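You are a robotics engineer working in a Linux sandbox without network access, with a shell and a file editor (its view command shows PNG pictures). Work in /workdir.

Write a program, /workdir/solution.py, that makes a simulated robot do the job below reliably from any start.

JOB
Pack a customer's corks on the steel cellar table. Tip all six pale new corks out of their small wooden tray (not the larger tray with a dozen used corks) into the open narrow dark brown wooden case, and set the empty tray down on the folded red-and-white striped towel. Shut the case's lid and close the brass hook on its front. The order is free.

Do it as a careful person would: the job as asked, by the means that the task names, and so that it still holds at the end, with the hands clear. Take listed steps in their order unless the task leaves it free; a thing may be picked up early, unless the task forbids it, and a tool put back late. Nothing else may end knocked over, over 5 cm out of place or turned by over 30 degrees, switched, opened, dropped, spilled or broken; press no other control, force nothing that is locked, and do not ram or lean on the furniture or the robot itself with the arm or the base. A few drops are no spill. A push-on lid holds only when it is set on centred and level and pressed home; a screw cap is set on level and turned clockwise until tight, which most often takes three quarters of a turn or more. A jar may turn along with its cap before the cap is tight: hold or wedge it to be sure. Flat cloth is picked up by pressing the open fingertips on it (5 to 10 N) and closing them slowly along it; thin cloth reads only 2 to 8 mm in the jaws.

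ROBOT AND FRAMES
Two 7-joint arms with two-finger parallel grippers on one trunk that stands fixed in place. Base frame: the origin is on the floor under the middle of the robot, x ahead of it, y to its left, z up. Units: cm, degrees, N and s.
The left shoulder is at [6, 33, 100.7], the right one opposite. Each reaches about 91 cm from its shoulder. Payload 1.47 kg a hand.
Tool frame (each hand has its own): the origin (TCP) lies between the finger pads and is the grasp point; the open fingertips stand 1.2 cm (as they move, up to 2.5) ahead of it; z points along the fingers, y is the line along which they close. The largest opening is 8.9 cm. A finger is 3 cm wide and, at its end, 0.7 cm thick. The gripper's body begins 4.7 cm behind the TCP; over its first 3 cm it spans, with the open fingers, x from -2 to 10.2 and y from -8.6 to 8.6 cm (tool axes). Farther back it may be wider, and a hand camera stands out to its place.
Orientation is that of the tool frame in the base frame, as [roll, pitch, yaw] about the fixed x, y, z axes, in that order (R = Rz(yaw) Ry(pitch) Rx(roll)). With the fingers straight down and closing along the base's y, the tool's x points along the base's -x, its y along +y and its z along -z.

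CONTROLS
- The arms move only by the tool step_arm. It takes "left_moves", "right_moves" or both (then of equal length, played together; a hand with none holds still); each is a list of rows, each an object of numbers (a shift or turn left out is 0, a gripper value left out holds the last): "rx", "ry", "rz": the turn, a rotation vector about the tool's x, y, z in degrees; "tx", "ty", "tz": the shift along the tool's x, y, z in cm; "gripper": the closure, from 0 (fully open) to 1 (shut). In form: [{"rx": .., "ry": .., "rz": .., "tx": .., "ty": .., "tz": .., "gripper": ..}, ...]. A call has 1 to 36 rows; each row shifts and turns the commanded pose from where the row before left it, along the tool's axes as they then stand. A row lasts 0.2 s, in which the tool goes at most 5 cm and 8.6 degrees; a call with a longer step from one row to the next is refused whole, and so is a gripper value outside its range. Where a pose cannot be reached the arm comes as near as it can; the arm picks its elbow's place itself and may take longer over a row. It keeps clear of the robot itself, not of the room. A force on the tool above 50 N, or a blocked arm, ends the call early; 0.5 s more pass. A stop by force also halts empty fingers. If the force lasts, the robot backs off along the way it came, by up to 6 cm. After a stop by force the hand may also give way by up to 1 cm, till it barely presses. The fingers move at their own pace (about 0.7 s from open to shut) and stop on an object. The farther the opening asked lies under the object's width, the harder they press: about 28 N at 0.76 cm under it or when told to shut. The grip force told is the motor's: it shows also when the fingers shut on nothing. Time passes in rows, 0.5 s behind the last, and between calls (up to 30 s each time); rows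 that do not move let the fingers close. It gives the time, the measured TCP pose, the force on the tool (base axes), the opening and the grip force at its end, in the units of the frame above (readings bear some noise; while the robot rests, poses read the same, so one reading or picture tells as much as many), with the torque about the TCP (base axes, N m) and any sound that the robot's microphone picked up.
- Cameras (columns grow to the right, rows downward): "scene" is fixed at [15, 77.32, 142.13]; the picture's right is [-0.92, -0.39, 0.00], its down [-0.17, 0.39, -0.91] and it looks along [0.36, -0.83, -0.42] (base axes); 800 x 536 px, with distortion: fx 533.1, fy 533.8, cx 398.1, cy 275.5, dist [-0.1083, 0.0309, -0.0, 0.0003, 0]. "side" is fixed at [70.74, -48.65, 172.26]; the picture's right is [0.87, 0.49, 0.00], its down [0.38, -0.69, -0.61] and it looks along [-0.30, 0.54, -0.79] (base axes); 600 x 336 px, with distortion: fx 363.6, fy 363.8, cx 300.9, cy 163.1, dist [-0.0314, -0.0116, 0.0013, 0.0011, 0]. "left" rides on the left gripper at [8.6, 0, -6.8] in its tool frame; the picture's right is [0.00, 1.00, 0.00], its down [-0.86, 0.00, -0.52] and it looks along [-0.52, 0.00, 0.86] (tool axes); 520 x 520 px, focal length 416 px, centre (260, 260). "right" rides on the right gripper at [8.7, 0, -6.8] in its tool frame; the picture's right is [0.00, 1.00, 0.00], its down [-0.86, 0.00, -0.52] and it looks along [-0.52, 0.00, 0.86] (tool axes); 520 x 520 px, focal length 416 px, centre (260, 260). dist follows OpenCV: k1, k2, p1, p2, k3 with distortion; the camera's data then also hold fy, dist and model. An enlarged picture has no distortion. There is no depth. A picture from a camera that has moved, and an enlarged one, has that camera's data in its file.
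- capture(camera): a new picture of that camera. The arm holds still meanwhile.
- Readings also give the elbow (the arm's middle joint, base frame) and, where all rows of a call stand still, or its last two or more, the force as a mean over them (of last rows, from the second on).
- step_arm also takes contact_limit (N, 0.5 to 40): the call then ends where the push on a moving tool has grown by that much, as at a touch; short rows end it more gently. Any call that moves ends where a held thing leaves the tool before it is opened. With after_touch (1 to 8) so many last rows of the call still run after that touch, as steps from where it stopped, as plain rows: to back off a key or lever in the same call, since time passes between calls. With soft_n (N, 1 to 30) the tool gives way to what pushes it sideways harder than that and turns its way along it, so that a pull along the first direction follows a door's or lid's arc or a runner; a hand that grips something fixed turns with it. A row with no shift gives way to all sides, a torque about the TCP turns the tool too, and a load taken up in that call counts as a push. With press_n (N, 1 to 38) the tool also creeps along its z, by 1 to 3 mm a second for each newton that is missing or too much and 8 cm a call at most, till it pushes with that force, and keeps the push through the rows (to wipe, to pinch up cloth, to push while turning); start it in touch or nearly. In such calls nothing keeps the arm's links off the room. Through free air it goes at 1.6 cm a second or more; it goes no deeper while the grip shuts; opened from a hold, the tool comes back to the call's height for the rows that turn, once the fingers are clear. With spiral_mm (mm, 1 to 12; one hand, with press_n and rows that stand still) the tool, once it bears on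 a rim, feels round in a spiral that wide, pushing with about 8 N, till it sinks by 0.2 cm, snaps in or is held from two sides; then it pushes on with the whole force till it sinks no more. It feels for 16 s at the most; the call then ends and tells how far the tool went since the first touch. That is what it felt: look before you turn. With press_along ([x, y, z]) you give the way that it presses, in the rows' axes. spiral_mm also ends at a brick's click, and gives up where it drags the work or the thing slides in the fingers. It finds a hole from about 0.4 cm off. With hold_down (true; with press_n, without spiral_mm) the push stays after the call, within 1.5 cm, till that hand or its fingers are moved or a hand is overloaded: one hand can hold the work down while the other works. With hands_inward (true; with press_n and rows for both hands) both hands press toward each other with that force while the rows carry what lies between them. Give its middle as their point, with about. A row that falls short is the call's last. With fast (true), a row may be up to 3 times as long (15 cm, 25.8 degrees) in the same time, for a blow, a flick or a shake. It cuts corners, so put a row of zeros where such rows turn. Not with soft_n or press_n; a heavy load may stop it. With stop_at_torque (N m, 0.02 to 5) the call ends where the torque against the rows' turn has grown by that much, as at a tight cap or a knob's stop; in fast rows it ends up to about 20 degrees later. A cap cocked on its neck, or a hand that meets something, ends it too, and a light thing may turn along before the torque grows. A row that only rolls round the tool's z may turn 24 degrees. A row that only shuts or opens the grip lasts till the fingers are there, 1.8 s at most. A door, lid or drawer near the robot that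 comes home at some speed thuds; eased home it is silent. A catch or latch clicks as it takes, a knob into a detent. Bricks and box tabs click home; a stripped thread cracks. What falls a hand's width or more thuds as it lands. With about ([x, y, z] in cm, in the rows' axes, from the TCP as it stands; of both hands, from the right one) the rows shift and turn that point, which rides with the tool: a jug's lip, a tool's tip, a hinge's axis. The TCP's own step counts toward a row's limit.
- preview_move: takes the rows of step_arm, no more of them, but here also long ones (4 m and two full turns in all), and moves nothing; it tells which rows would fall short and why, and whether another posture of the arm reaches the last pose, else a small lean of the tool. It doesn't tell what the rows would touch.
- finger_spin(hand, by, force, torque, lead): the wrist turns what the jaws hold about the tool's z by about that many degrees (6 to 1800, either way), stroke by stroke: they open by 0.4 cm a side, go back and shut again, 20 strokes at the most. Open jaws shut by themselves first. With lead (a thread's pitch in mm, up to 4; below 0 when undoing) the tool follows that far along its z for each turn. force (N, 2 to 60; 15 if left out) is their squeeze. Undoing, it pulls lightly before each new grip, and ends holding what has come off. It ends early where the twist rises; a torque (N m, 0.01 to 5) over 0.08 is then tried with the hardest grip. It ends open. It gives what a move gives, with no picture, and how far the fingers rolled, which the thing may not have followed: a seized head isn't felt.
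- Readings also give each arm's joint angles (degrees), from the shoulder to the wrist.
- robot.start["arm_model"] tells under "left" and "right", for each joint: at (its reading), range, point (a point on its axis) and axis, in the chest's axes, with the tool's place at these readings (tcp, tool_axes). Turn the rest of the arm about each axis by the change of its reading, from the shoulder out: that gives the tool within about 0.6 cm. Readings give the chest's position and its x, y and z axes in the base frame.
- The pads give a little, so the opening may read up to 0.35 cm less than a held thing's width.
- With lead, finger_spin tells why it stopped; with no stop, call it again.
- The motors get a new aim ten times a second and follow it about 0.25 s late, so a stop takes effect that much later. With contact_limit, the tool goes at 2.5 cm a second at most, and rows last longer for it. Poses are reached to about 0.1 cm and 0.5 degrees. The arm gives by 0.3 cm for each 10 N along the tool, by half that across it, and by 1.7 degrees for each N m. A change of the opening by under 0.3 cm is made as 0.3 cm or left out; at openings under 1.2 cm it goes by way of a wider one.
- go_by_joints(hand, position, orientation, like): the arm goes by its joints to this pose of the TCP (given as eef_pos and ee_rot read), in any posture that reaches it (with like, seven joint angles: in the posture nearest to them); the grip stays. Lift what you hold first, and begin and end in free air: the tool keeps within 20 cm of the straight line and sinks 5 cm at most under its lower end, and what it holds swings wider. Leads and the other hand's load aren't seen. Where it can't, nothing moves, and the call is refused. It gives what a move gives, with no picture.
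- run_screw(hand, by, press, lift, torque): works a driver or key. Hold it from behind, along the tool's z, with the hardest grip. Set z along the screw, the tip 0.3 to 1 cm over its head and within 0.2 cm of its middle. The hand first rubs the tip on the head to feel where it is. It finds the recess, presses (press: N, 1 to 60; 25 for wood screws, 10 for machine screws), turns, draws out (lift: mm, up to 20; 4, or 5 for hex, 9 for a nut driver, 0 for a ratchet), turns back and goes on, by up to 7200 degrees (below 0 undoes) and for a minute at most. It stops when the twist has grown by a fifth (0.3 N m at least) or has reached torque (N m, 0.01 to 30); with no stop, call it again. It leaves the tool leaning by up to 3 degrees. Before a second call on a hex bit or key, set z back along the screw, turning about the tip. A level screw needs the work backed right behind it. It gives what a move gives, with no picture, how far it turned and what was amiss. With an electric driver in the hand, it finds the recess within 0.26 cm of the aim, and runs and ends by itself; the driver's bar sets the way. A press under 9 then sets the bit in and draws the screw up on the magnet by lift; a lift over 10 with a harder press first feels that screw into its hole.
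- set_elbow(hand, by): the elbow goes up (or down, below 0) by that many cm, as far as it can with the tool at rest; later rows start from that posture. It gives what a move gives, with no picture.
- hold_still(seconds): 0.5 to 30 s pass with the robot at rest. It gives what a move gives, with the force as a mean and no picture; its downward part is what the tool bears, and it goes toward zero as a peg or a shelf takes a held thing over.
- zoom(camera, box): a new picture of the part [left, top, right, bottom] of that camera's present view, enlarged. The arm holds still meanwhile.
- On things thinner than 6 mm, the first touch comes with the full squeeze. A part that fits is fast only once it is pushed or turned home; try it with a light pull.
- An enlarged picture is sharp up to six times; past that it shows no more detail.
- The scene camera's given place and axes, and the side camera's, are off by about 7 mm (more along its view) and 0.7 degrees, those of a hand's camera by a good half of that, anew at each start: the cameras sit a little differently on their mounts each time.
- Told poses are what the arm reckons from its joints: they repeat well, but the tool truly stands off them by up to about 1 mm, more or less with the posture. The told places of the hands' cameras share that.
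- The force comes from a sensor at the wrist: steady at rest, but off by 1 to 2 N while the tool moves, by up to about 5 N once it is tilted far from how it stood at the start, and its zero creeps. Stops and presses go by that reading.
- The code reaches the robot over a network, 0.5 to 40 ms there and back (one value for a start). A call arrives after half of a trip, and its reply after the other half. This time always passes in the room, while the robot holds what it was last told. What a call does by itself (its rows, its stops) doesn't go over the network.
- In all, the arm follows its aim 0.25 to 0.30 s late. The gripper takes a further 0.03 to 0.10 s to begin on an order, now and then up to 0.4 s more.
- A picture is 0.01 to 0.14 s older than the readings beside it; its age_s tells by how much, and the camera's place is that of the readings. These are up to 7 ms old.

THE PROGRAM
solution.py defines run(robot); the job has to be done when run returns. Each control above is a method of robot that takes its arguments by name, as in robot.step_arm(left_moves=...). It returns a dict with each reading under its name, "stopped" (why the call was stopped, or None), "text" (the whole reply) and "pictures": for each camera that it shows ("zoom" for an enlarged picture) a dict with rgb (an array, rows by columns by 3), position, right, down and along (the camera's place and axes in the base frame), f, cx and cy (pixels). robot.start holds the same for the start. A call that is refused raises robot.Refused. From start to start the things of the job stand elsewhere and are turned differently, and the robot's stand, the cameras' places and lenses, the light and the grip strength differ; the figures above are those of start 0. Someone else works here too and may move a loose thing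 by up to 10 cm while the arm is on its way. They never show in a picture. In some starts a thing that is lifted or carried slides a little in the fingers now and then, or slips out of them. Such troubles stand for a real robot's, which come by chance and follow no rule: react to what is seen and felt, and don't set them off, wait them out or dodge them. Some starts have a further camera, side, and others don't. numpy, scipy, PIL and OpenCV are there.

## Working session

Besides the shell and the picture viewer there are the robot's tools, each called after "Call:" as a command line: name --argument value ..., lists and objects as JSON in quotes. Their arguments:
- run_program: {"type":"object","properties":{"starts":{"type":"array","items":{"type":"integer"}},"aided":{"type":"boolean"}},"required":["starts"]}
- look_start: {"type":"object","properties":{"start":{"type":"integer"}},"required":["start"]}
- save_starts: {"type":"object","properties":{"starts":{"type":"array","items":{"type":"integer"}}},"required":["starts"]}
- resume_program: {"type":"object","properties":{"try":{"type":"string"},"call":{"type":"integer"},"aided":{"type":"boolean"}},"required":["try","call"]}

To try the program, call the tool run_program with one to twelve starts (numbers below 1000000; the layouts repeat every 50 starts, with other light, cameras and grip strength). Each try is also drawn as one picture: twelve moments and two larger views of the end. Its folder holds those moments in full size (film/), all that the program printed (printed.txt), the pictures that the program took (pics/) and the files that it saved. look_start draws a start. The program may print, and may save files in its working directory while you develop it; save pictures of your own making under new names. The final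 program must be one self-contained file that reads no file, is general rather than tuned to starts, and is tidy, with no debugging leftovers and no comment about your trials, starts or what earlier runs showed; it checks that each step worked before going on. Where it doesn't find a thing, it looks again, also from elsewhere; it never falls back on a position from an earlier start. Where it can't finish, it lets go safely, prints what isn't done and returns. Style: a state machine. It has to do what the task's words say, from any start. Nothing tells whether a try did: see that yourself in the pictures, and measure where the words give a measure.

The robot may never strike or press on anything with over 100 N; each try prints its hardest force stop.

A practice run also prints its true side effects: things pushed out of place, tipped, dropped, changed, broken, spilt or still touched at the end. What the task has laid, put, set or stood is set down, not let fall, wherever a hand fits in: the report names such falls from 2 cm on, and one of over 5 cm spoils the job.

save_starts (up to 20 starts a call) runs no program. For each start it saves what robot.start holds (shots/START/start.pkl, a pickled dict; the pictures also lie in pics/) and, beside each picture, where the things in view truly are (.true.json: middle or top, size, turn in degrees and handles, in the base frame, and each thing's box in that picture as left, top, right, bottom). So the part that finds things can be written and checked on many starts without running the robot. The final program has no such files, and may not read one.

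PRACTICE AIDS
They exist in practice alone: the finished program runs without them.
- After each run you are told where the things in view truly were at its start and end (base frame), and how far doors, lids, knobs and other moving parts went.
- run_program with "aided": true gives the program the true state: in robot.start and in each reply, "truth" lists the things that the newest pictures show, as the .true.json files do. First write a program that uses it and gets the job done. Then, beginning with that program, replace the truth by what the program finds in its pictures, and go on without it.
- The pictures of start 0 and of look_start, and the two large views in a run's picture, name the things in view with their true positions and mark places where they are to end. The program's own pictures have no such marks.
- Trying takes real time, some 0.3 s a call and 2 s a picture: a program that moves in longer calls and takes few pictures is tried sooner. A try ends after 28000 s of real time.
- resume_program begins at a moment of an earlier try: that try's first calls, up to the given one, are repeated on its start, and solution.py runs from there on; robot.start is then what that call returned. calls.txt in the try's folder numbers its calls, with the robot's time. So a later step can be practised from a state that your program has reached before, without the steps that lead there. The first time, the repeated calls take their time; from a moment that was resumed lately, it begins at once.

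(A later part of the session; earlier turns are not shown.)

Call:
run_program --starts '[59,12,60,114,120,125]' --aided true

```text
start 59: the program ran to its end; ended at 158 s after 81 calls; force stops 0; side effects: none; picture: runs/021_start59/film.png
truly, at the start (base frame, cm): cork tray middle [63.9, -29.0, 89.1], turned -180.0 degrees; presentation case middle [63.9, -7.0, 91.7], turned -90.0 degrees; new cork middle [68.4, -26.2, 90.8], turned 130.0 degrees; new cork middle [63.9, -26.2, 90.8], turned -177.0 degrees; new cork middle [59.4, -26.2, 90.8], turned -124.0 degrees; new cork middle [68.4, -31.8, 90.8], turned 165.0 degrees; new cork middle [63.9, -31.8, 90.8], turned -99.0 degrees; new cork middle [59.4, -31.8, 90.8], turned 35.0 degrees; folded tea towel middle [61.4, 17.1, 88.8], turned 96.0 degrees; sommelier case lid middle [71.9, -7.0, 100.9], turned to 105.0 degrees (shut 0.0, open 105.0); sommelier case hook middle [57.4, -5.4, 92.6], turned to 70.0 degrees (shut 0.0, open 70.0)
truly, at the end (base frame, cm): cork tray middle [60.9, 16.8, 90.8], turned -90.0 degrees; presentation case middle [63.9, -7.0, 91.7], turned -90.0 degrees; new cork middle [61.4, -2.2, 91.1], turned -79.0 degrees; new cork middle [64.9, 3.7, 89.9], turned 90.0 degrees; new cork middle [62.5, -6.6, 89.8], turned -67.0 degrees; new cork middle [66.2, 0.9, 89.8], turned -100.0 degrees; new cork middle [64.1, -3.5, 90.9], turned -158.0 degrees; new cork middle [66.4, -10.1, 89.8], turned 94.0 degrees; folded tea towel middle [61.4, 17.1, 88.8], turned 96.0 degrees; sommelier case lid middle [63.9, -7.0, 96.3], turned to -0.0 degrees (shut 0.0, open 105.0); sommelier case hook middle [57.4, -6.5, 94.0], turned to 1.0 degrees (shut 0.0, open 70.0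)
truly, parts that move: sommelier case lid turns from 0 (shut) to 105 (open) degrees: 105 at the start, -0 to 105 on the way, -0 at the end; sommelier case hook turns from 0 (shut) to 70 (open) degrees: 70 at the start, 1 to 70 on the way, 1 at the end; cork mill front roller turns from 0 (shut) to 360 (open) degrees: 0 at the start, 0 to 0 on the way, 0 at the end; cork mill drawer slides from 0 (shut) to 120 (open) mm: 0 at the start, 0 to 0 on the way, 0 at the end; cork mill rear roller turns from 0 (shut) to 360 (open) degrees: 0 at the start, 0 to 0 on the way, 0 at the end; cork mill crank turns from 0 (shut) to 360 (open) degrees: 0 at the start, 0 to 0 on the way, 0 at the end
Done: tip the corks into the case
Done: set the tray down on the towel
Done: shut the lid
Done: close the hook

start 12: the program ran to its end; ended at 551 s after 214 calls; force stops 0; side effects: none; picture: runs/021_start12/film.png
truly, at the start (base frame, cm): cork tray middle [63.5, -19.0, 89.1], turned 180.0 degrees; presentation case middle [63.5, 3.0, 91.7], turned -90.0 degrees; new cork middle [68.0, -16.2, 90.8], turned 130.0 degrees; new cork middle [63.5, -16.2, 90.8], turned -177.0 degrees; new cork middle [59.0, -16.2, 90.8], turned -124.0 degrees; new cork middle [68.0, -21.8, 90.8], turned 165.0 degrees; new cork middle [63.5, -21.8, 90.8], turned -99.0 degrees; new cork middle [59.0, -21.8, 90.8], turned 35.0 degrees; folded tea towel middle [63.5, 25.0, 88.8], turned 90.0 degrees; sommelier case lid middle [71.5, 2.9, 100.9], turned to 105.0 degrees (shut 0.0, open 105.0); sommelier case hook middle [57.0, 4.6, 92.6], turned to 70.0 degrees (shut 0.0, open 70.0)
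truly, at the end (base frame, cm): cork tray middle [63.2, 25.5, 90.8], turned -90.0 degrees; presentation case middle [63.6, 2.9, 91.7], turned -89.0 degrees; new cork middle [61.0, -2.3, 89.8], turned -89.0 degrees; new cork middle [63.3, -26.4, 89.1], turned -104.0 degrees; new cork middle [66.0, 9.3, 89.8], turned -89.0 degrees; new cork middle [68.0, -26.6, 89.1], turned -51.0 degrees; new cork middle [55.9, -28.8, 89.1], turned 78.0 degrees; new cork middle [64.3, 0.4, 90.9], turned 39.0 degrees; folded tea towel middle [63.5, 25.0, 88.8], turned 90.0 degrees; sommelier case lid middle [63.5, 2.8, 96.3], turned to -0.0 degrees (shut 0.0, open 105.0); sommelier case hook middle [57.0, 3.3, 94.1], turned to 0.0 degrees (shut 0.0, open 70.0)
truly, parts that move: sommelier case lid turns from 0 (shut) to 105 (open) degrees: 105 at the start, -0 to 105 on the way, -0 at the end; sommelier case hook turns from 0 (shut) to 70 (open) degrees: 70 at the start, -0 to 70 on the way, 0 at the end; cork mill front roller turns from 0 (shut) to 360 (open) degrees: 0 at the start, 0 to 0 on the way, 0 at the end; cork mill drawer slides from 0 (shut) to 120 (open) mm: 0 at the start, 0 to 0 on the way, 0 at the end; cork mill rear roller turns from 0 (shut) to 360 (open) degrees: 0 at the start, 0 to 0 on the way, 0 at the end; cork mill crank turns from 0 (shut) to 360 (open) degrees: 0 at the start, 0 to 0 on the way, 0 at the end
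carry: the right hand lost its hold
carry: the right hand lost its hold
Not done: tip the corks into the case
Done: set the tray down on the towel
Done: shut the lid
Done: close the hook

start 60: the program ran to its end; ended at 398 s after 225 calls; force stops 0; side effects: none; picture: runs/021_start60/film.png
truly, at the start (base frame, cm): cork tray middle [62.2, -24.0, 89.1], turned -180.0 degrees; presentation case middle [62.2, -2.0, 91.7], turned -90.0 degrees; new cork middle [66.7, -21.2, 90.8], turned 130.0 degrees; new cork middle [62.2, -21.2, 90.8], turned -177.0 degrees; new cork middle [57.7, -21.2, 90.8], turned -124.0 degrees; new cork middle [66.7, -26.8, 90.8], turned 165.0 degrees; new cork middle [62.2, -26.8, 90.8], turned -99.0 degrees; new cork middle [57.7, -26.8, 90.8], turned 35.0 degrees; folded tea towel middle [62.2, 20.0, 88.8], turned 90.0 degrees; sommelier case lid middle [70.2, -2.0, 100.9], turned to 105.0 degrees (shut 0.0, open 105.0); sommelier case hook middle [55.7, -0.4, 92.6], turned to 70.0 degrees (shut 0.0, open 70.0)
truly, at the end (base frame, cm): cork tray middle [61.7, 20.7, 90.8], turned -89.0 degrees; presentation case middle [62.2, -2.4, 91.7], turned -89.0 degrees; new cork middle [65.5, 3.3, 89.8], turned 6.0 degrees; new cork middle [62.8, 7.9, 89.8], turned 99.0 degrees; new cork middle [60.8, 0.4, 89.8], turned 14.0 degrees; new cork middle [72.9, -22.9, 89.1], turned 100.0 degrees; new cork middle [62.9, 2.2, 89.8], turned 12.0 degrees; new cork middle [65.5, -1.4, 89.9], turned -6.0 degrees; folded tea towel middle [62.2, 20.0, 88.8], turned 90.0 degrees; sommelier case lid middle [62.2, -2.5, 96.3], turned to -0.0 degrees (shut 0.0, open 105.0); sommelier case hook middle [55.7, -2.1, 94.1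], turned to 0.0 degrees (shut 0.0, open 70.0)
truly, parts that move: sommelier case lid turns from 0 (shut) to 105 (open) degrees: 105 at the start, -0 to 105 on the way, -0 at the end; sommelier case hook turns from 0 (shut) to 70 (open) degrees: 70 at the start, -0 to 70 on the way, 0 at the end; cork mill front roller turns from 0 (shut) to 360 (open) degrees: 0 at the start, 0 to 0 on the way, 0 at the end; cork mill drawer slides from 0 (shut) to 120 (open) mm: 0 at the start, 0 to 0 on the way, 0 at the end; cork mill rear roller turns from 0 (shut) to 360 (open) degrees: 0 at the start, 0 to 0 on the way, 0 at the end; cork mill crank turns from 0 (shut) to 360 (open) degrees: 0 at the start, 0 to 0 on the way, 0 at the end; haze meter power switch turns from 0 (shut) to 70 (open) degrees: 0 at the start, 0 to 0 on the way, 0 at the end
carry: the right hand lost its hold
carry: the right hand lost its hold
carry: the right hand lost its hold
carry: the right hand lost its hold
Not done: tip the corks into the case
Done: set the tray down on the towel
Done: shut the lid
Done: close the hook

start 114: the program ran to its end; ended at 289 s after 132 calls; force stops 0; side effects: none; picture: runs/021_start114/film.png
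truly, at the start (base frame, cm): cork tray middle [58.4, -17.8, 89.1], turned -179.0 degrees; presentation case middle [62.6, 3.0, 91.7], turned -90.0 degrees; new cork middle [62.9, -14.9, 90.8], turned 131.0 degrees; new cork middle [58.4, -15.0, 90.8], turned -176.0 degrees; new cork middle [53.9, -15.1, 90.8], turned -123.0 degrees; new cork middle [62.9, -20.5, 90.8], turned 166.0 degrees; new cork middle [58.4, -20.6, 90.8], turned -98.0 degrees; new cork middle [53.9, -20.7, 90.8], turned 36.0 degrees; folded tea towel middle [62.6, 25.0, 88.8], turned 90.0 degrees; sommelier case lid middle [70.6, 2.9, 100.9], turned to 105.0 degrees (shut 0.0, open 105.0); sommelier case hook middle [56.1, 4.6, 92.6], turned to 70.0 degrees (shut 0.0, open 70.0); measuring jug middle [59.1, -38.0, 95.2], turned -90.0 degrees
truly, at the end (base frame, cm): cork tray middle [62.1, 24.7, 90.8], turned -90.0 degrees; presentation case middle [62.7, 3.0, 91.7], turned -90.0 degrees; new cork middle [64.2, 5.9, 90.8], turned -1.0 degrees; new cork middle [63.6, 10.6, 89.9], turned -62.0 degrees; new cork middle [60.4, 7.1, 89.8], turned -114.0 degrees; new cork middle [65.5, 8.2, 91.6], turned -68.0 degrees; new cork middle [65.0, 3.6, 89.8], turned -85.0 degrees; new cork middle [65.2, 0.5, 91.1], turned 67.0 degrees; folded tea towel middle [62.6, 25.0, 88.8], turned 90.0 degrees; sommelier case lid middle [62.6, 2.9, 96.3], turned to -0.0 degrees (shut 0.0, open 105.0); sommelier case hook middle [56.1, 3.5, 94.0], turned to 3.3 degrees (shut 0.0, open 70.0)
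truly, parts that move: sommelier case lid turns from 0 (shut) to 105 (open) degrees: 105 at the start, -0 to 105 on the way, -0 at the end; sommelier case hook turns from 0 (shut) to 70 (open) degrees: 70 at the start, 3.3 to 70 on the way, 3.3 at the end; cork mill drawer slides from 0 (shut) to 120 (open) mm: 0 at the start, 0 to 0 on the way, 0 at the end; cork mill rear roller turns from 0 (shut) to 360 (open) degrees: 0 at the start, 0 to 0 on the way, 0 at the end; cork mill crank turns from 0 (shut) to 360 (open) degrees: 0 at the start, 0 to 0 on the way, 0 at the end
carry: the right hand lost its hold
Done: tip the corks into the case
Done: set the tray down on the towel
Done: shut the lid
Done: close the hook

start 120: the program ran to its end; ended at 471 s after 227 calls; force stops 2, the hardest at 78 N; side effects: none; picture: runs/021_start120/film.png
truly, at the start (base frame, cm): cork tray middle [55.1, -19.0, 89.1], turned -180.0 degrees; presentation case middle [55.1, 3.0, 91.7], turned -90.0 degrees; new cork middle [59.6, -16.2, 90.8], turned 130.0 degrees; new cork middle [55.1, -16.2, 90.8], turned -177.0 degrees; new cork middle [50.6, -16.2, 90.8], turned -124.0 degrees; new cork middle [59.6, -21.8, 90.8], turned 165.0 degrees; new cork middle [55.1, -21.8, 90.8], turned -99.0 degrees; new cork middle [50.6, -21.8, 90.8], turned 35.0 degrees; folded tea towel middle [55.1, 25.0, 88.8], turned 90.0 degrees; sommelier case lid middle [63.1, 3.0, 100.9], turned to 105.0 degrees (shut 0.0, open 105.0); sommelier case hook middle [48.6, 4.6, 92.6], turned to 70.0 degrees (shut 0.0, open 70.0)
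truly, at the end (base frame, cm): cork tray middle [54.3, 25.1, 90.8], turned -90.0 degrees; presentation case middle [55.2, 2.9, 91.7], turned -90.0 degrees; new cork middle [58.5, 12.4, 89.8], turned 3.0 degrees; new cork middle [57.1, 3.2, 91.5], turned -165.0 degrees; new cork middle [55.5, -1.2, 89.8], turned -35.0 degrees; new cork middle [54.7, 12.5, 89.8], turned -57.0 degrees; new cork middle [58.6, 5.2, 89.8], turned -179.0 degrees; new cork middle [55.4, 3.8, 89.8], turned 10.0 degrees; folded tea towel middle [55.1, 25.0, 88.8], turned 90.0 degrees; sommelier case lid middle [55.1, 2.9, 96.3], turned to -0.0 degrees (shut 0.0, open 105.0); sommelier case hook middle [48.6, 3.4, 94.1], turned to 0.0 degrees (shut 0.0, open 70.0)
truly, parts that move: sommelier case lid turns from 0 (shut) to 105 (open) degrees: 105 at the start, -0 to 105 on the way, -0 at the end; sommelier case hook turns from 0 (shut) to 70 (open) degrees: 70 at the start, -0 to 70 on the way, 0 at the end; cork mill drawer slides from 0 (shut) to 120 (open) mm: 0 at the start, 0 to 0 on the way, 0 at the end; cork mill front roller turns from 0 (shut) to 360 (open) degrees: 0 at the start, 0 to 0 on the way, 0 at the end; cork mill rear roller turns from 0 (shut) to 360 (open) degrees: 0 at the start, 0 to 0 on the way, 0 at the end
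carry: the right hand lost its hold
gather: the left arm was stopped: stopped in row 7 (right hand): the force on the tool passed its limit at 53 N (the readings are from after the stop) (hand on the other arm); the commanded pose is now the measured one
recover: the left arm fell short of its aim
survey: the right arm was stopped: stopped in row 4 (left hand): the force on the tool passed its limit at 78 N (the readings are from after the stop) (hand on the other arm); the commanded pose is now the measured one
hook: the right arm fell short of its aim
Not done: tip the corks into the case
Done: set the tray down on the towel
Done: shut the lid
Done: close the hook

start 125: the program ran to its end; ended at 475 s after 194 calls; force stops 0; side effects: new cork on the floor; picture: runs/021_start125/film.png
truly, at the start (base frame, cm): cork tray middle [53.2, -24.0, 89.1], turned 180.0 degrees; presentation case middle [53.2, -2.0, 91.7], turned -90.0 degrees; new cork middle [57.7, -21.2, 90.8], turned 130.0 degrees; new cork middle [53.2, -21.2, 90.8], turned -177.0 degrees; new cork middle [48.7, -21.2, 90.8], turned -124.0 degrees; new cork middle [57.7, -26.8, 90.8], turned 165.0 degrees; new cork middle [53.2, -26.8, 90.8], turned -99.0 degrees; new cork middle [48.7, -26.8, 90.8], turned 35.0 degrees; folded tea towel middle [53.2, 20.0, 88.8], turned 90.0 degrees; sommelier case lid middle [61.2, -2.1, 100.9], turned to 105.0 degrees (shut 0.0, open 105.0); sommelier case hook middle [46.7, -0.4, 92.6], turned to 70.0 degrees (shut 0.0, open 70.0); measuring jug middle [49.7, -43.0, 95.2], turned -90.0 degrees
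truly, at the end (base frame, cm): cork tray middle [53.1, 20.1, 90.8], turned -90.0 degrees; presentation case middle [53.2, -2.1, 91.7], turned -90.0 degrees; new cork middle [55.6, -6.5, 89.8], turned 108.0 degrees; new cork middle [53.4, 5.8, 89.8], turned 131.0 degrees; new cork middle [50.7, 0.3, 89.8], turned 89.0 degrees; new cork middle [54.8, -4.2, 89.8], turned -74.0 degrees; new cork middle [49.8, -33.2, 89.1], turned 5.0 degrees; new cork middle [46.4, -28.7, 1.1], turned 180.0 degrees; folded tea towel middle [53.2, 20.0, 88.8], turned 90.0 degrees; sommelier case lid middle [53.1, -2.2, 96.3], turned to -0.0 degrees (shut 0.0, open 105.0); sommelier case hook middle [46.7, -1.7, 94.1], turned to 0.0 degrees (shut 0.0, open 70.0)
truly, parts that move: sommelier case lid turns from 0 (shut) to 105 (open) degrees: 105 at the start, -0 to 105 on the way, -0 at the end; sommelier case hook turns from 0 (shut) to 70 (open) degrees: 70 at the start, -0 to 70 on the way, 0 at the end; cork mill drawer slides from 0 (shut) to 120 (open) mm: 0 at the start, 0 to 0 on the way, 0 at the end; cork mill front roller turns from 0 (shut) to 360 (open) degrees: 0 at the start, 0 to 0 on the way, 0 at the end; cork mill crank turns from 0 (shut) to 360 (open) degrees: 0 at the start, 0 to 0 on the way, 0 at the end; cork mill rear roller turns from 0 (shut) to 360 (open) degrees: 0 at the start, 0 to 0 on the way, 0 at the end
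carry: the right hand lost its hold
Not done: tip the corks into the case
Done: set the tray down on the towel
Done: shut the lid
Done: close the hook
```

```bash
cd /workdir && ls && wc -l src/*.py && cat src/g_*.py
```

```text
base.py
base2.py
build.sh
col.pkl
col.py
common.py
debug.py
dev.py
drop.py
ed.py
explore.py
extra.py
fing0.py
fing1.py
fing2.py
fing3.py
geo.py
geo2.py
kin.py
lg.py
lid.py
lidfn.py
mkdrop.sh
mont.py
mounts.pkl
mounts.py
mounts2.pkl
mounts3.pkl
ov.py
ov2.py
pics
proto.py
proto2.py
proto3.py
rep.py
runs
seg.pkl
shots
solution.py
src
src_016
start0
stub.py
summ.py
t1.py
t10.py
t11.py
t12.py
t13.py
t14.py
t15.py
t16.py
t17.py
t18.py
t19.pkl
t19.py
t2.py
t20.py
t21.pkl
t21.py
t22.py
t23.py
t24.py
t25.py
t26.py
t3.pkl
t3.py
t4.py
t5.py
t6.py
t7.py
t8.py
t9.py
tri.py
v
vis0.py
  117 src/a_geometry.py
  206 src/b_fitting.py
  131 src/c_things.py
  202 src/d_finding.py
  130 src/e_poses.py
  128 src/f_arm.py
  468 src/g_job.py
 1382 total


# ---------------------------------------------------------------- the job

PATIENCE = 7                            # visits to one state before the job is given up
POURED, PLACED = "tip the corks into the case", "set the tray down on the towel"
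SHUT, HOOKED = "shut the lid", "close the hook"
TAKING_PLACES = 2.05, 3.2, 0.9, -2.05   # along the tray's near wall
LOOKOUTS = (42, 24, 120), (54, 30, 124), (32, 24, 124), (46, 34, 132)


def apart(one, other):
    return norm(one[:2, 3] - other[:2, 3])


class Job:
    """A state machine: each state is a method that does one step, checks it and names the next state."""

    def __init__(self, robot):
        readings = dict(robot.start)
        self.left, self.right = Arm(robot, readings, "left"), Arm(robot, readings, "right")
        self.arms = self.right, self.left
        self.case = self.tray = self.towel = None
        self.tray_seen = 0              # the share of the tray's outline that its last picture showed
        self.lid, self.lids = LID_OPEN, [LID_OPEN]
        self.misses = 0                 # grasps in a row that got nothing
        self.upset = False              # whether anything has gone wrong
        self.to_do = {POURED, PLACED, SHUT, HOOKED}
        self.troubles = (Setback, robot.Refused)

    def work(self):
        state, visits = self.calibrate, Counter()
        while state and visits[state] < PATIENCE:
            visits[state] += 1
            try:
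                state = state()
            except self.troubles as trouble:
                print(f"{state.__name__}: {trouble}")
                state = self.recover
        try:
            self.clear_hands()
        except self.troubles as trouble:
            print(f"The hands could not be cleared: {trouble}")
        for goal in (POURED, PLACED, SHUT, HOOKED):
            print(("Not done: " if goal in self.to_do else "Done: ") + goal)

    # ------------------------------------------------------------ looking

    def look(self, arm):
        picture = arm.picture()
        other = self.left if arm is self.right else self.right
        blinds = [block.at(arm.pose) for block in fingers(arm.width)] + other.blocks()
        return View(picture, camera_pose(picture) @ arm.mount, arm.white, blinds)

    def look_out(self, lookout):
        for arm in self.arms:
            arm.look_out(*lookout)
        return [self.look(arm) for arm in self.arms]

    def past_tray(self, view):
        """The same view for things that the tray may hide."""
        held = [arm.load for arm in self.arms if arm.held == WALL]
        return view.behind([LOADED_TRAY.at(pose) for pose in held or [self.tray] if pose is not None])

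    def see_case(self, *views):
        """Find the case, first where it was; once the lid has been touched, it may be open or shut."""
        sights = list(itertools.product(map(self.past_tray, views), self.lids))
        options = [(fit_case(view, self.case, lid), lid) for view, lid in sights if self.case is not None]
        if not any(match.quality > 0.6 and match.seen > 0.35 for match, _ in options):
            found = [(find_case(view, lid), lid) for view, lid in sights]
            options += [(match, lid) for match, lid in found if match.seen > 0.35]
        options = [(match, lid) for match, lid in options if sure(match)]
        if options:
            match, self.lid = max(options, key=lambda option: option[0].quality + 0.1 * option[0].seen)
            self.case = match.pose
        return bool(options)

    def see_tray(self, *views, heights=SUPPORTS):
        matches = [find_level_tray(view, height) for view in views for height in heights]
        if self.tray is not None:
            matches += [as_small_tray(view, fit_tray(view, self.tray)) for view in views]
        if best_of(matches).quality < 0.62 and self.upset and self.case is not None:
            matches += [find_leaning_tray(view, self.case) for view in views]
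        match = best_of(matches)
        if sure(match):
            self.tray, self.tray_seen = match.pose, match.seen
        return sure(match)

    def see_towel(self, *views):
        match = best_of(find_towel(self.past_tray(view)) for view in views)
        if sure(match) and (self.towel is None or match.seen > 0.8 or apart(match.pose, self.towel) > 2.5):
            self.towel = shift(*match.pose[:3, 3])
        return sure(match)

    def still_there(self, view, name, shape):
        """Refine the pose of the case or tray from close by; tells whether it is where it was."""
        pose = getattr(self, name)
        match = fit([(view, shape)], pose, 0.25 * ON_TABLE)
        if not sure(match) or apart(match.pose, pose) > 0.9:
            return False
        setattr(self, name, match.pose)
        return True

    def see_load(self, view, arm):
        """Find how the tray lies in the fingers by now; a view of a part of it only tells of a clear slide."""
        spread = IN_FINGERS[[1, 0, 2, 4, 3, 5]] if on_short_wall(arm.grip) else IN_FINGERS
        match = fit([(view, TRAY_SHAPE)], arm.load, spread, search=9)
        slide = norm(place(match.pose, TRAY_POINTS) - place(arm.load, TRAY_POINTS), axis=1).max()
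        if sure(match) and (match.seen > 0.55 or slide > 1.2):
            arm.grip = inv(match.pose) @ arm.pose

    def watch_case(self, arm):
        view = self.look(arm)
        if not self.see_case(view):
            raise Setback("the case is not in sight")
        return view

    # ------------------------------------------------------------ states

    def calibrate(self):
        """Find how each hand camera sits on its mount, from the fingers in its picture."""
        for arm in self.arms:
            for lookout in LOOKOUTS:
                arm.look_out(*lookout, opening=0)
                shut = arm.picture(), arm.pose
                arm.set_opening(FULL_WIDTH)
                wide = arm.picture(), arm.pose
                arm.white = white_of(wide[0]["rgb"])
                match = camera_mount([wide, shut], arm.white)
                if match.quality > 0.6:
                    arm.mount = match.pose
                    break
        return self.survey

    def survey(self):
        """Look over the table, from further places if need be, and choose the next step."""
        missing = {"case": self.see_case}
        if PLACED in self.to_do:
            self.tray = None
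            missing = {"tray": self.see_tray, **missing}
        if self.towel is None:
            missing["towel"] = self.see_towel
        for lookout in LOOKOUTS:
            views = self.look_out(lookout)
            missing = {name: see for name, see in missing.items() if not see(*views)}
            if not missing:
                return self.next_step()
        print("Not found:", ", ".join(missing))
        return None

    def close_in_on_tray(self):
        """A tray seen in part may be misjudged: look again with it in the middle of the picture."""
        x, y = self.tray[:2, 3]
        arm = self.left if y > 0 else self.right
        arm.look_out(x - 12, abs(y) + 7, 120)
        if not self.see_tray(self.look(arm)):
            raise Setback("the tray is not in sight")
        arm.look_out(*LOOKOUTS[0])

    def next_step(self):
        if PLACED not in self.to_do:
            return self.count if self.lid else self.hook
        if self.tray_seen < 0.85:
            self.close_in_on_tray()
        tray = inv(self.case) @ self.tray
        if tray[1, 3] > 12:
            return self.take
        return self.steady if tray[2, 3] > RIM - 1 and abs(tray[0, 0]) > cos(20) else self.pick

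    def recover(self):
        self.upset = True
        self.clear_hands()
        return self.calibrate if self.left.white is None else self.survey

    def clear_hands(self):
        for arm in self.arms:
            if arm.grip is not None:
                self.let_go(arm)
        for arm in self.arms:
            if arm.pose[2, 3] < SAFE_HEIGHT - 1:
                if arm.width < PINCH_WIDTH - 0.3:
                    arm.set_opening(PINCH_WIDTH)
                back = arm.pose @ shift(z=-5)
                arm.move(arm.near(back), arm.raised(back), step=2.5)

    def let_go(self, arm):
        """Lower what the hand holds till it stands on something, then open the fingers."""
        if arm.held == WALL and slope(arm.load) > 20:
            arm.move(shift(z=2) @ levelled(arm.load) @ arm.grip, swing=4)
        arm.feel(shift(z=TABLE - 1 - arm.load[2, 3]) @ arm.pose, force=3, step=0.4)
        if arm.held == WALL:
            self.tray = arm.load
        arm.set_opening(arm.held + 1)

    def close_on(self, arm, thing, grip, width):
        """Slide the fingers round a part of a thing and shut them; back out if they do not get it."""
        target, opening = thing @ grip, arm.width
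        arm.feel(target, force=4)
        if norm(difference(arm.pose, target)[:3]) < 0.6:
            arm.set_opening(0)
            if arm.grips(width):
                arm.grip, arm.held, self.misses = inv(thing) @ arm.pose, width, 0
                return True
            arm.set_opening(opening)
        arm.move(arm.near(arm.pose @ shift(z=-4)), step=2)
        self.misses += 1
        return False

    def pinch_from_above(self, grips):
        """Take the tray with the right hand; grips() lists the ways to do so for where the tray is by then."""
        arm, high = self.right, True
        for _ in range(8):
            grip, planned = self.free_grip(arm, grips()), self.tray
            above = shift(z=13) @ planned @ grip @ shift(y=3)
            (arm.travel if high else arm.move)(arm.near(above), opening=PINCH_WIDTH)
            high = False
            if not self.see_tray(self.look(arm), heights=[planned[2, 3]]):
                raise Setback("the tray is no longer where it was")
            if apart(self.tray, planned) > 2 or abs(self.tray[:3, 0] @ planned[:3, 0]) < cos(10):
                continue
            grip = self.free_grip(arm, grips())
            arm.move(self.tray @ grip @ shift(z=-5), step=3)
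            if self.still_there(self.look(arm), "tray", TRAY_SHAPE):
                arm.move(self.tray @ grip @ shift(z=-3.5))
                if self.close_on(arm, self.tray, grip, WALL):
                    return
        raise Setback("the tray's wall could not be gripped")

    def free_grip(self, arm, grips):
        """The first of some grips on the tray for which the arm has room and reach; after each miss, the next."""
        tray = inv(self.case) @ self.tray
        margin = 1 if tray[2, 3] < 1 else 0.4
        free = (grip for grip in grips if arm.can_reach(self.tray @ grip @ shift(z=-5)) and free_way(tray @ grip, margin))
        free = list(itertools.islice(free, self.misses + 1))
        if not free:
            raise Setback("the hand cannot get at the tray")
        return free[self.misses % len(free)]

    def pinches(self, inward, leans):
        """The right hand's grips on the wall from which the tray lies in a direction of the case's frame."""
        wall = wall_facing(inv(self.case) @ self.tray, inward)
        return [pinch(wall, along, lean, 1) for lean in leans for along in gaps_in_wall(wall)]

    def pick(self):
        """Pinch the tray's near wall with the right hand while the left one looks at the case."""
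        aside = max(13, (inv(self.case) @ self.tray)[1, 3] + 28)
        self.left.travel(self.case @ shift(-14, aside, 32) @ INWARD, opening=FULL_WIDTH)
        leans = (0, 15, 30) if slope(self.tray) < 15 else (0,)
        self.pinch_from_above(lambda: self.pinches(X, leans) + self.pinches(Y, (0, -20, -40)))
        self.watch_case(self.left)
        return self.carry

    def carry(self):
        """Bring the tray low to the case, then up, and rest it on the rim, where the left hand can get at it."""
        arm, grip = self.right, self.right.grip
        cramped = grip[2, 0] > sin(5)
        arm.rise(1.8 if slope(arm.load) < 15 else TABLE + RIM + 3 - arm.load[2, 3], step=1.5)
        low = low_path(levelled(inv(self.case) @ arm.load), grip, FRONT_LIMIT + 3 * cramped)
        if cramped:
            arm.move(*(self.case @ pose @ grip for pose in low))
            self.let_go(arm)
            arm.move(arm.pose @ shift(z=-5), step=2)
            return self.pick
        spared = np.clip(heading(self.case) - 5, 0, 15) * on_short_wall(grip)
        spin = 90 * on_short_wall(grip) - spared - heading(low[-1] @ grip @ turn(z=90))
        path = low + path_over_case(low[-1], spin)
        arm.move(*(arm.near(self.case @ pose @ grip) for pose in path), swing=6)
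        self.see_load(self.watch_case(self.left), arm)
        arm.move(arm.near(self.case @ path[-1] @ arm.grip), step=2, swing=4)
        arm.feel(shift(z=-3.6) @ arm.pose, force=4, step=0.5)
        self.tray = shift(z=TABLE + RIM - arm.load[2, 3]) @ arm.load
        if on_short_wall(grip) and arm.load[2, 3] < TABLE + RIM + 0.7:
            return self.take
        arm.set_opening(PINCH_WIDTH)
        arm.rise(6, step=2)
        return self.steady

    def steady(self):
        """Hold the tray on the rim by its right wall."""
        self.pinch_from_above(lambda: self.pinches(Y, (0, -12, -24)))
        return self.take

    def take(self):
        """Pinch the tray's near long wall with the left hand, slanting in from the left."""
        arm = self.left
        for attempt in range(4):
            self.tray = self.tray @ turn(z=180 * (self.tray[:3, 0] @ self.case[:3, 0] < 0))
            grip = self.free_grip(arm, [pinch(0, along, lean, -1) for lean, along in grid((62, 35, 10), TAKING_PLACES)])
            far = shift(z=6) @ self.tray @ grip @ shift(0, -2.5, -9)
            (arm.move if attempt else arm.travel)(far, opening=PINCH_WIDTH)
            match = fit_tray(self.look(arm), self.tray)
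            if not sure(match):
                break
            self.tray = match.pose
            arm.move(self.tray @ grip @ shift(z=-4), step=2)
            if not self.still_there(self.look(arm), "tray", TRAY_SHAPE):
                continue
            arm.move(self.tray @ grip @ shift(z=-3.5))
            if self.close_on(arm, self.tray, grip, WALL):
                if self.right.grip is not None:
                    self.right.set_opening(PINCH_WIDTH)
                    self.right.rise(6, step=2)
                return self.pour if POURED in self.to_do else self.set_down
        raise Setback("the left hand could not take the tray")

    def pour(self):
        """Tip the tray over the case; the right camera first sees how it lies in the fingers."""
        arm = self.left

        def tip(*tilts):
            arm.move(*(self.case @ pouring(tilt) @ arm.grip for tilt in tilts))

        self.right.travel(self.case @ shift(-8, -14, 28) @ turn(z=35) @ SLANTED, opening=FULL_WIDTH)
        arm.rise(1.2, step=0.6)
        self.see_load(self.look(arm), arm)
        lifted = shift(z=TABLE + RIM + 2.5 - arm.load[2, 3]) @ arm.pose
        arm.move(lifted, self.case @ pouring(15) @ arm.grip, step=1.8, swing=4)
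        self.see_load(self.watch_case(self.right), arm)
        tip(*np.arange(15, 61, 2.5))
        tip(*np.arange(62.5, 116, 2.5))
        self.to_do.remove(POURED)
        tip(*range(110, 59, -5))
        arm.move(self.case @ shift(-3, 6, RIM + 2.5) @ arm.grip)
        return self.set_down

    def set_down(self):
        """Look at the towel from beside the held tray, lower the tray onto it and see that it stands there."""
        arm = self.left

        def over_towel(x, y, z):
            spot = shift(*(inv(self.case) @ self.towel)[:2, 3]) @ shift(x, y, z)
            while room(spot, arm.grip) < 1.4:
                spot = shift(y=0.2) @ spot
            return self.case @ spot @ arm.grip

        load = inv(self.case) @ arm.load
        height = max(load[2, 3] + 1, 7)
        aside = self.case @ shift(load[0, 3], max(load[1, 3], 22), height) @ arm.grip
        arm.move(shift(z=height - load[2, 3]) @ arm.pose, aside, step=3.5)
        for x, y in ((11, 0), (20, 3), (11, 10)):
            arm.move(arm.near(over_towel(x, y, 7)), step=3.5)
            view = self.look(arm)
            self.see_load(view, arm)
            if self.see_towel(view):
                break
        arm.move(over_towel(0, 0, 5.5), over_towel(0, 0, 4.2), step=2.5)
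        self.let_go(arm)
        arm.move(arm.pose @ shift(z=-5), step=1.5)
        arm.rise(14, opening=FULL_WIDTH)
        if not self.tray_on_towel():
            raise Setback("the tray does not stand on the towel")
        self.to_do.remove(PLACED)
        return self.count

    def tray_on_towel(self):
        view = self.look(self.left)
        level = self.see_tray(view, heights=[TOWEL_TOP]) and abs(self.tray[2, 3] - TOWEL_TOP) < 0.1
        return level and apart(self.tray, self.towel) < 4

    def count(self):
        """See that the corks are in the case."""
        self.right.travel(self.case @ shift(-5, -3, 26) @ turn(z=15) @ SLANTED, opening=FULL_WIDTH)
        view = self.look(self.right)
        self.see_case(view)
        return self.gather if count_corks(view, self.case) < CORKS or self.upset else self.shut

    def gather(self):
        """Look for corks that went astray on the table, see each from close by, and put it in the case."""
        spots, settled = [], []

        def note(poses):
            for pose in poses:
                if all(apart(pose, spot) > 2 for spot in spots + settled):
                    spots.append(pose)

        for lookout in LOOKOUTS[:4 if self.upset else 2]:
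            for view in self.look_out(lookout):
                note(match.pose for match in find_strays(self.past_tray(view), self.case) if match.quality > 0.25)
            for _ in range(3 * CORKS):
                if not spots:
                    break
                spot = spots[0]
                arm = self.left if (inv(self.case) @ spot)[1, 3] > 4 else self.right
                arm.look_out(spot[0, 3] - 5, arm.sign * spot[1, 3] + 4, TABLE + 24)
                corks = [match.pose for match in find_strays(self.past_tray(self.look(arm)), self.case) if sure(match)]
                spots[:] = [other for other in spots if apart(other, spot) > 6]
                grips = [(cork, tool, width) for cork, tool, width in cork_grips(corks)
                         if apart(cork, spot) < 6 and self.handy(arm, tool)]
                if grips:
                    cork, tool, width = grips[self.misses % len(grips)]
                    if self.fetch_cork(arm, cork, tool, width, 7 - 3 * (len(spots + corks) % CORKS)):
                        corks = [other for other in corks if other is not cork]
                else:
                    near = [cork for cork in corks if apart(cork, spot) < 6]
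                    settled += [spot, *near]
                    self.to_do |= {POURED} if near else set()
                note(corks)
            if spots:
                self.to_do.add(POURED)
                break
        return self.shut

    def handy(self, arm, tool):
        """Whether a hand can get to a pose with its camera turned from the things at the back and the side."""
        camera_x, camera_y = tool[:2, 0]
        turned_in = camera_x < 0.35 and arm.sign * camera_y < 0.1
        return turned_in and arm.can_reach(tool @ shift(z=-5)) and free_way(inv(self.case) @ tool, 0.5)

    def fetch_cork(self, arm, cork, tool, width, along):
        """Put a cork in the case, at a place along it; tells whether the fingers got it."""
        arm.travel(shift(z=22) @ tool, opening=width + CORK_PLAY)
        if not self.close_on(arm, cork, inv(cork) @ tool, width):
            return False
        inside = self.case @ shift(-0.5, along, RIM + 0.5) @ SLANTED
        arm.travel(inside @ shift(z=-12))
        arm.feel(inside, force=3)
        arm.set_opening(width + CORK_PLAY)
        arm.move(inside @ shift(z=-12))
        return True

    def shut(self):
        """Lead the lid down by its tab, which lies loosely between the fingers."""
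        arm = self.right
        pose, opening = fork(self.lid, extra=1.5)
        arm.travel(self.case @ pose @ shift(z=-12), opening=opening)
        if not self.still_there(self.past_tray(self.look(arm)), "case", case_shape(self.lid)):
            raise Setback("the case is no longer where it was")
        self.lids = [LID_OPEN, 0]
        arm.move(self.case @ pose, step=1.5)
        for angles in (np.arange(self.lid, 12, -3), np.arange(min(self.lid, 12), -1.1, -0.75)):
            forks = [fork(max(angle, 0)) for angle in angles]
            poses = [self.case @ shift(z=0.2 * min(angle, 0)) @ pose for angle, (pose, _) in zip(angles, forks)]
            rows = arm.rows(poses, 5, 8.5)
            arm.play([dict(row, gripper=closure(opening)) for row, (_, opening) in zip(rows, forks)])
        arm.move(shift(-1.5, 0, 0.5) @ arm.pose, shift(-3, 0, 8) @ arm.pose, step=1.5)
        return self.hook

    def inspect_front(self):
        """Look at the case's front; tells whether the lid is down and the hook closed."""
        self.right.move(self.case @ shift(-6, -1, 12) @ pushing_hook(8), opening=FULL_WIDTH)
        view = self.past_tray(self.look(self.right))
        angle, match = lid_angle(view, self.case)
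        if not sure(match) or apart(match.pose, self.case) > 1.5:
            raise Setback("the case is no longer where it was")
        self.case, self.lid = match.pose, angle if angle > 5 else 0
        return self.lid == 0, hook_closed(view, self.case)

    def hook(self):
        """Push the hook over its pin with the shut fingers."""
        arm = self.right
        shut, hooked = self.inspect_front()
        if not shut:
            return self.shut
        self.to_do.discard(SHUT)
        if hooked:
            self.to_do.discard(HOOKED)
            return None
        arm.move(self.case @ shift(-3, -1, 5) @ pushing_hook(82), step=3, opening=0)
        if not self.still_there(self.past_tray(self.look(arm)), "case", case_shape(0)):
            raise Setback("the case is no longer where it was")
        arm.move(self.case @ shift(x=-2.5) @ pushing_hook(82), self.case @ pushing_hook(82), step=1.2)
        arm.move(*(self.case @ pushing_hook(angle) for angle in np.linspace(80, -3, 22)))
        arm.move(self.case @ pushing_hook(8), self.case @ shift(-5, -1, 5) @ pushing_hook(8), step=1.5)
        return self.hook


def run(robot):
    Job(robot).work()
```

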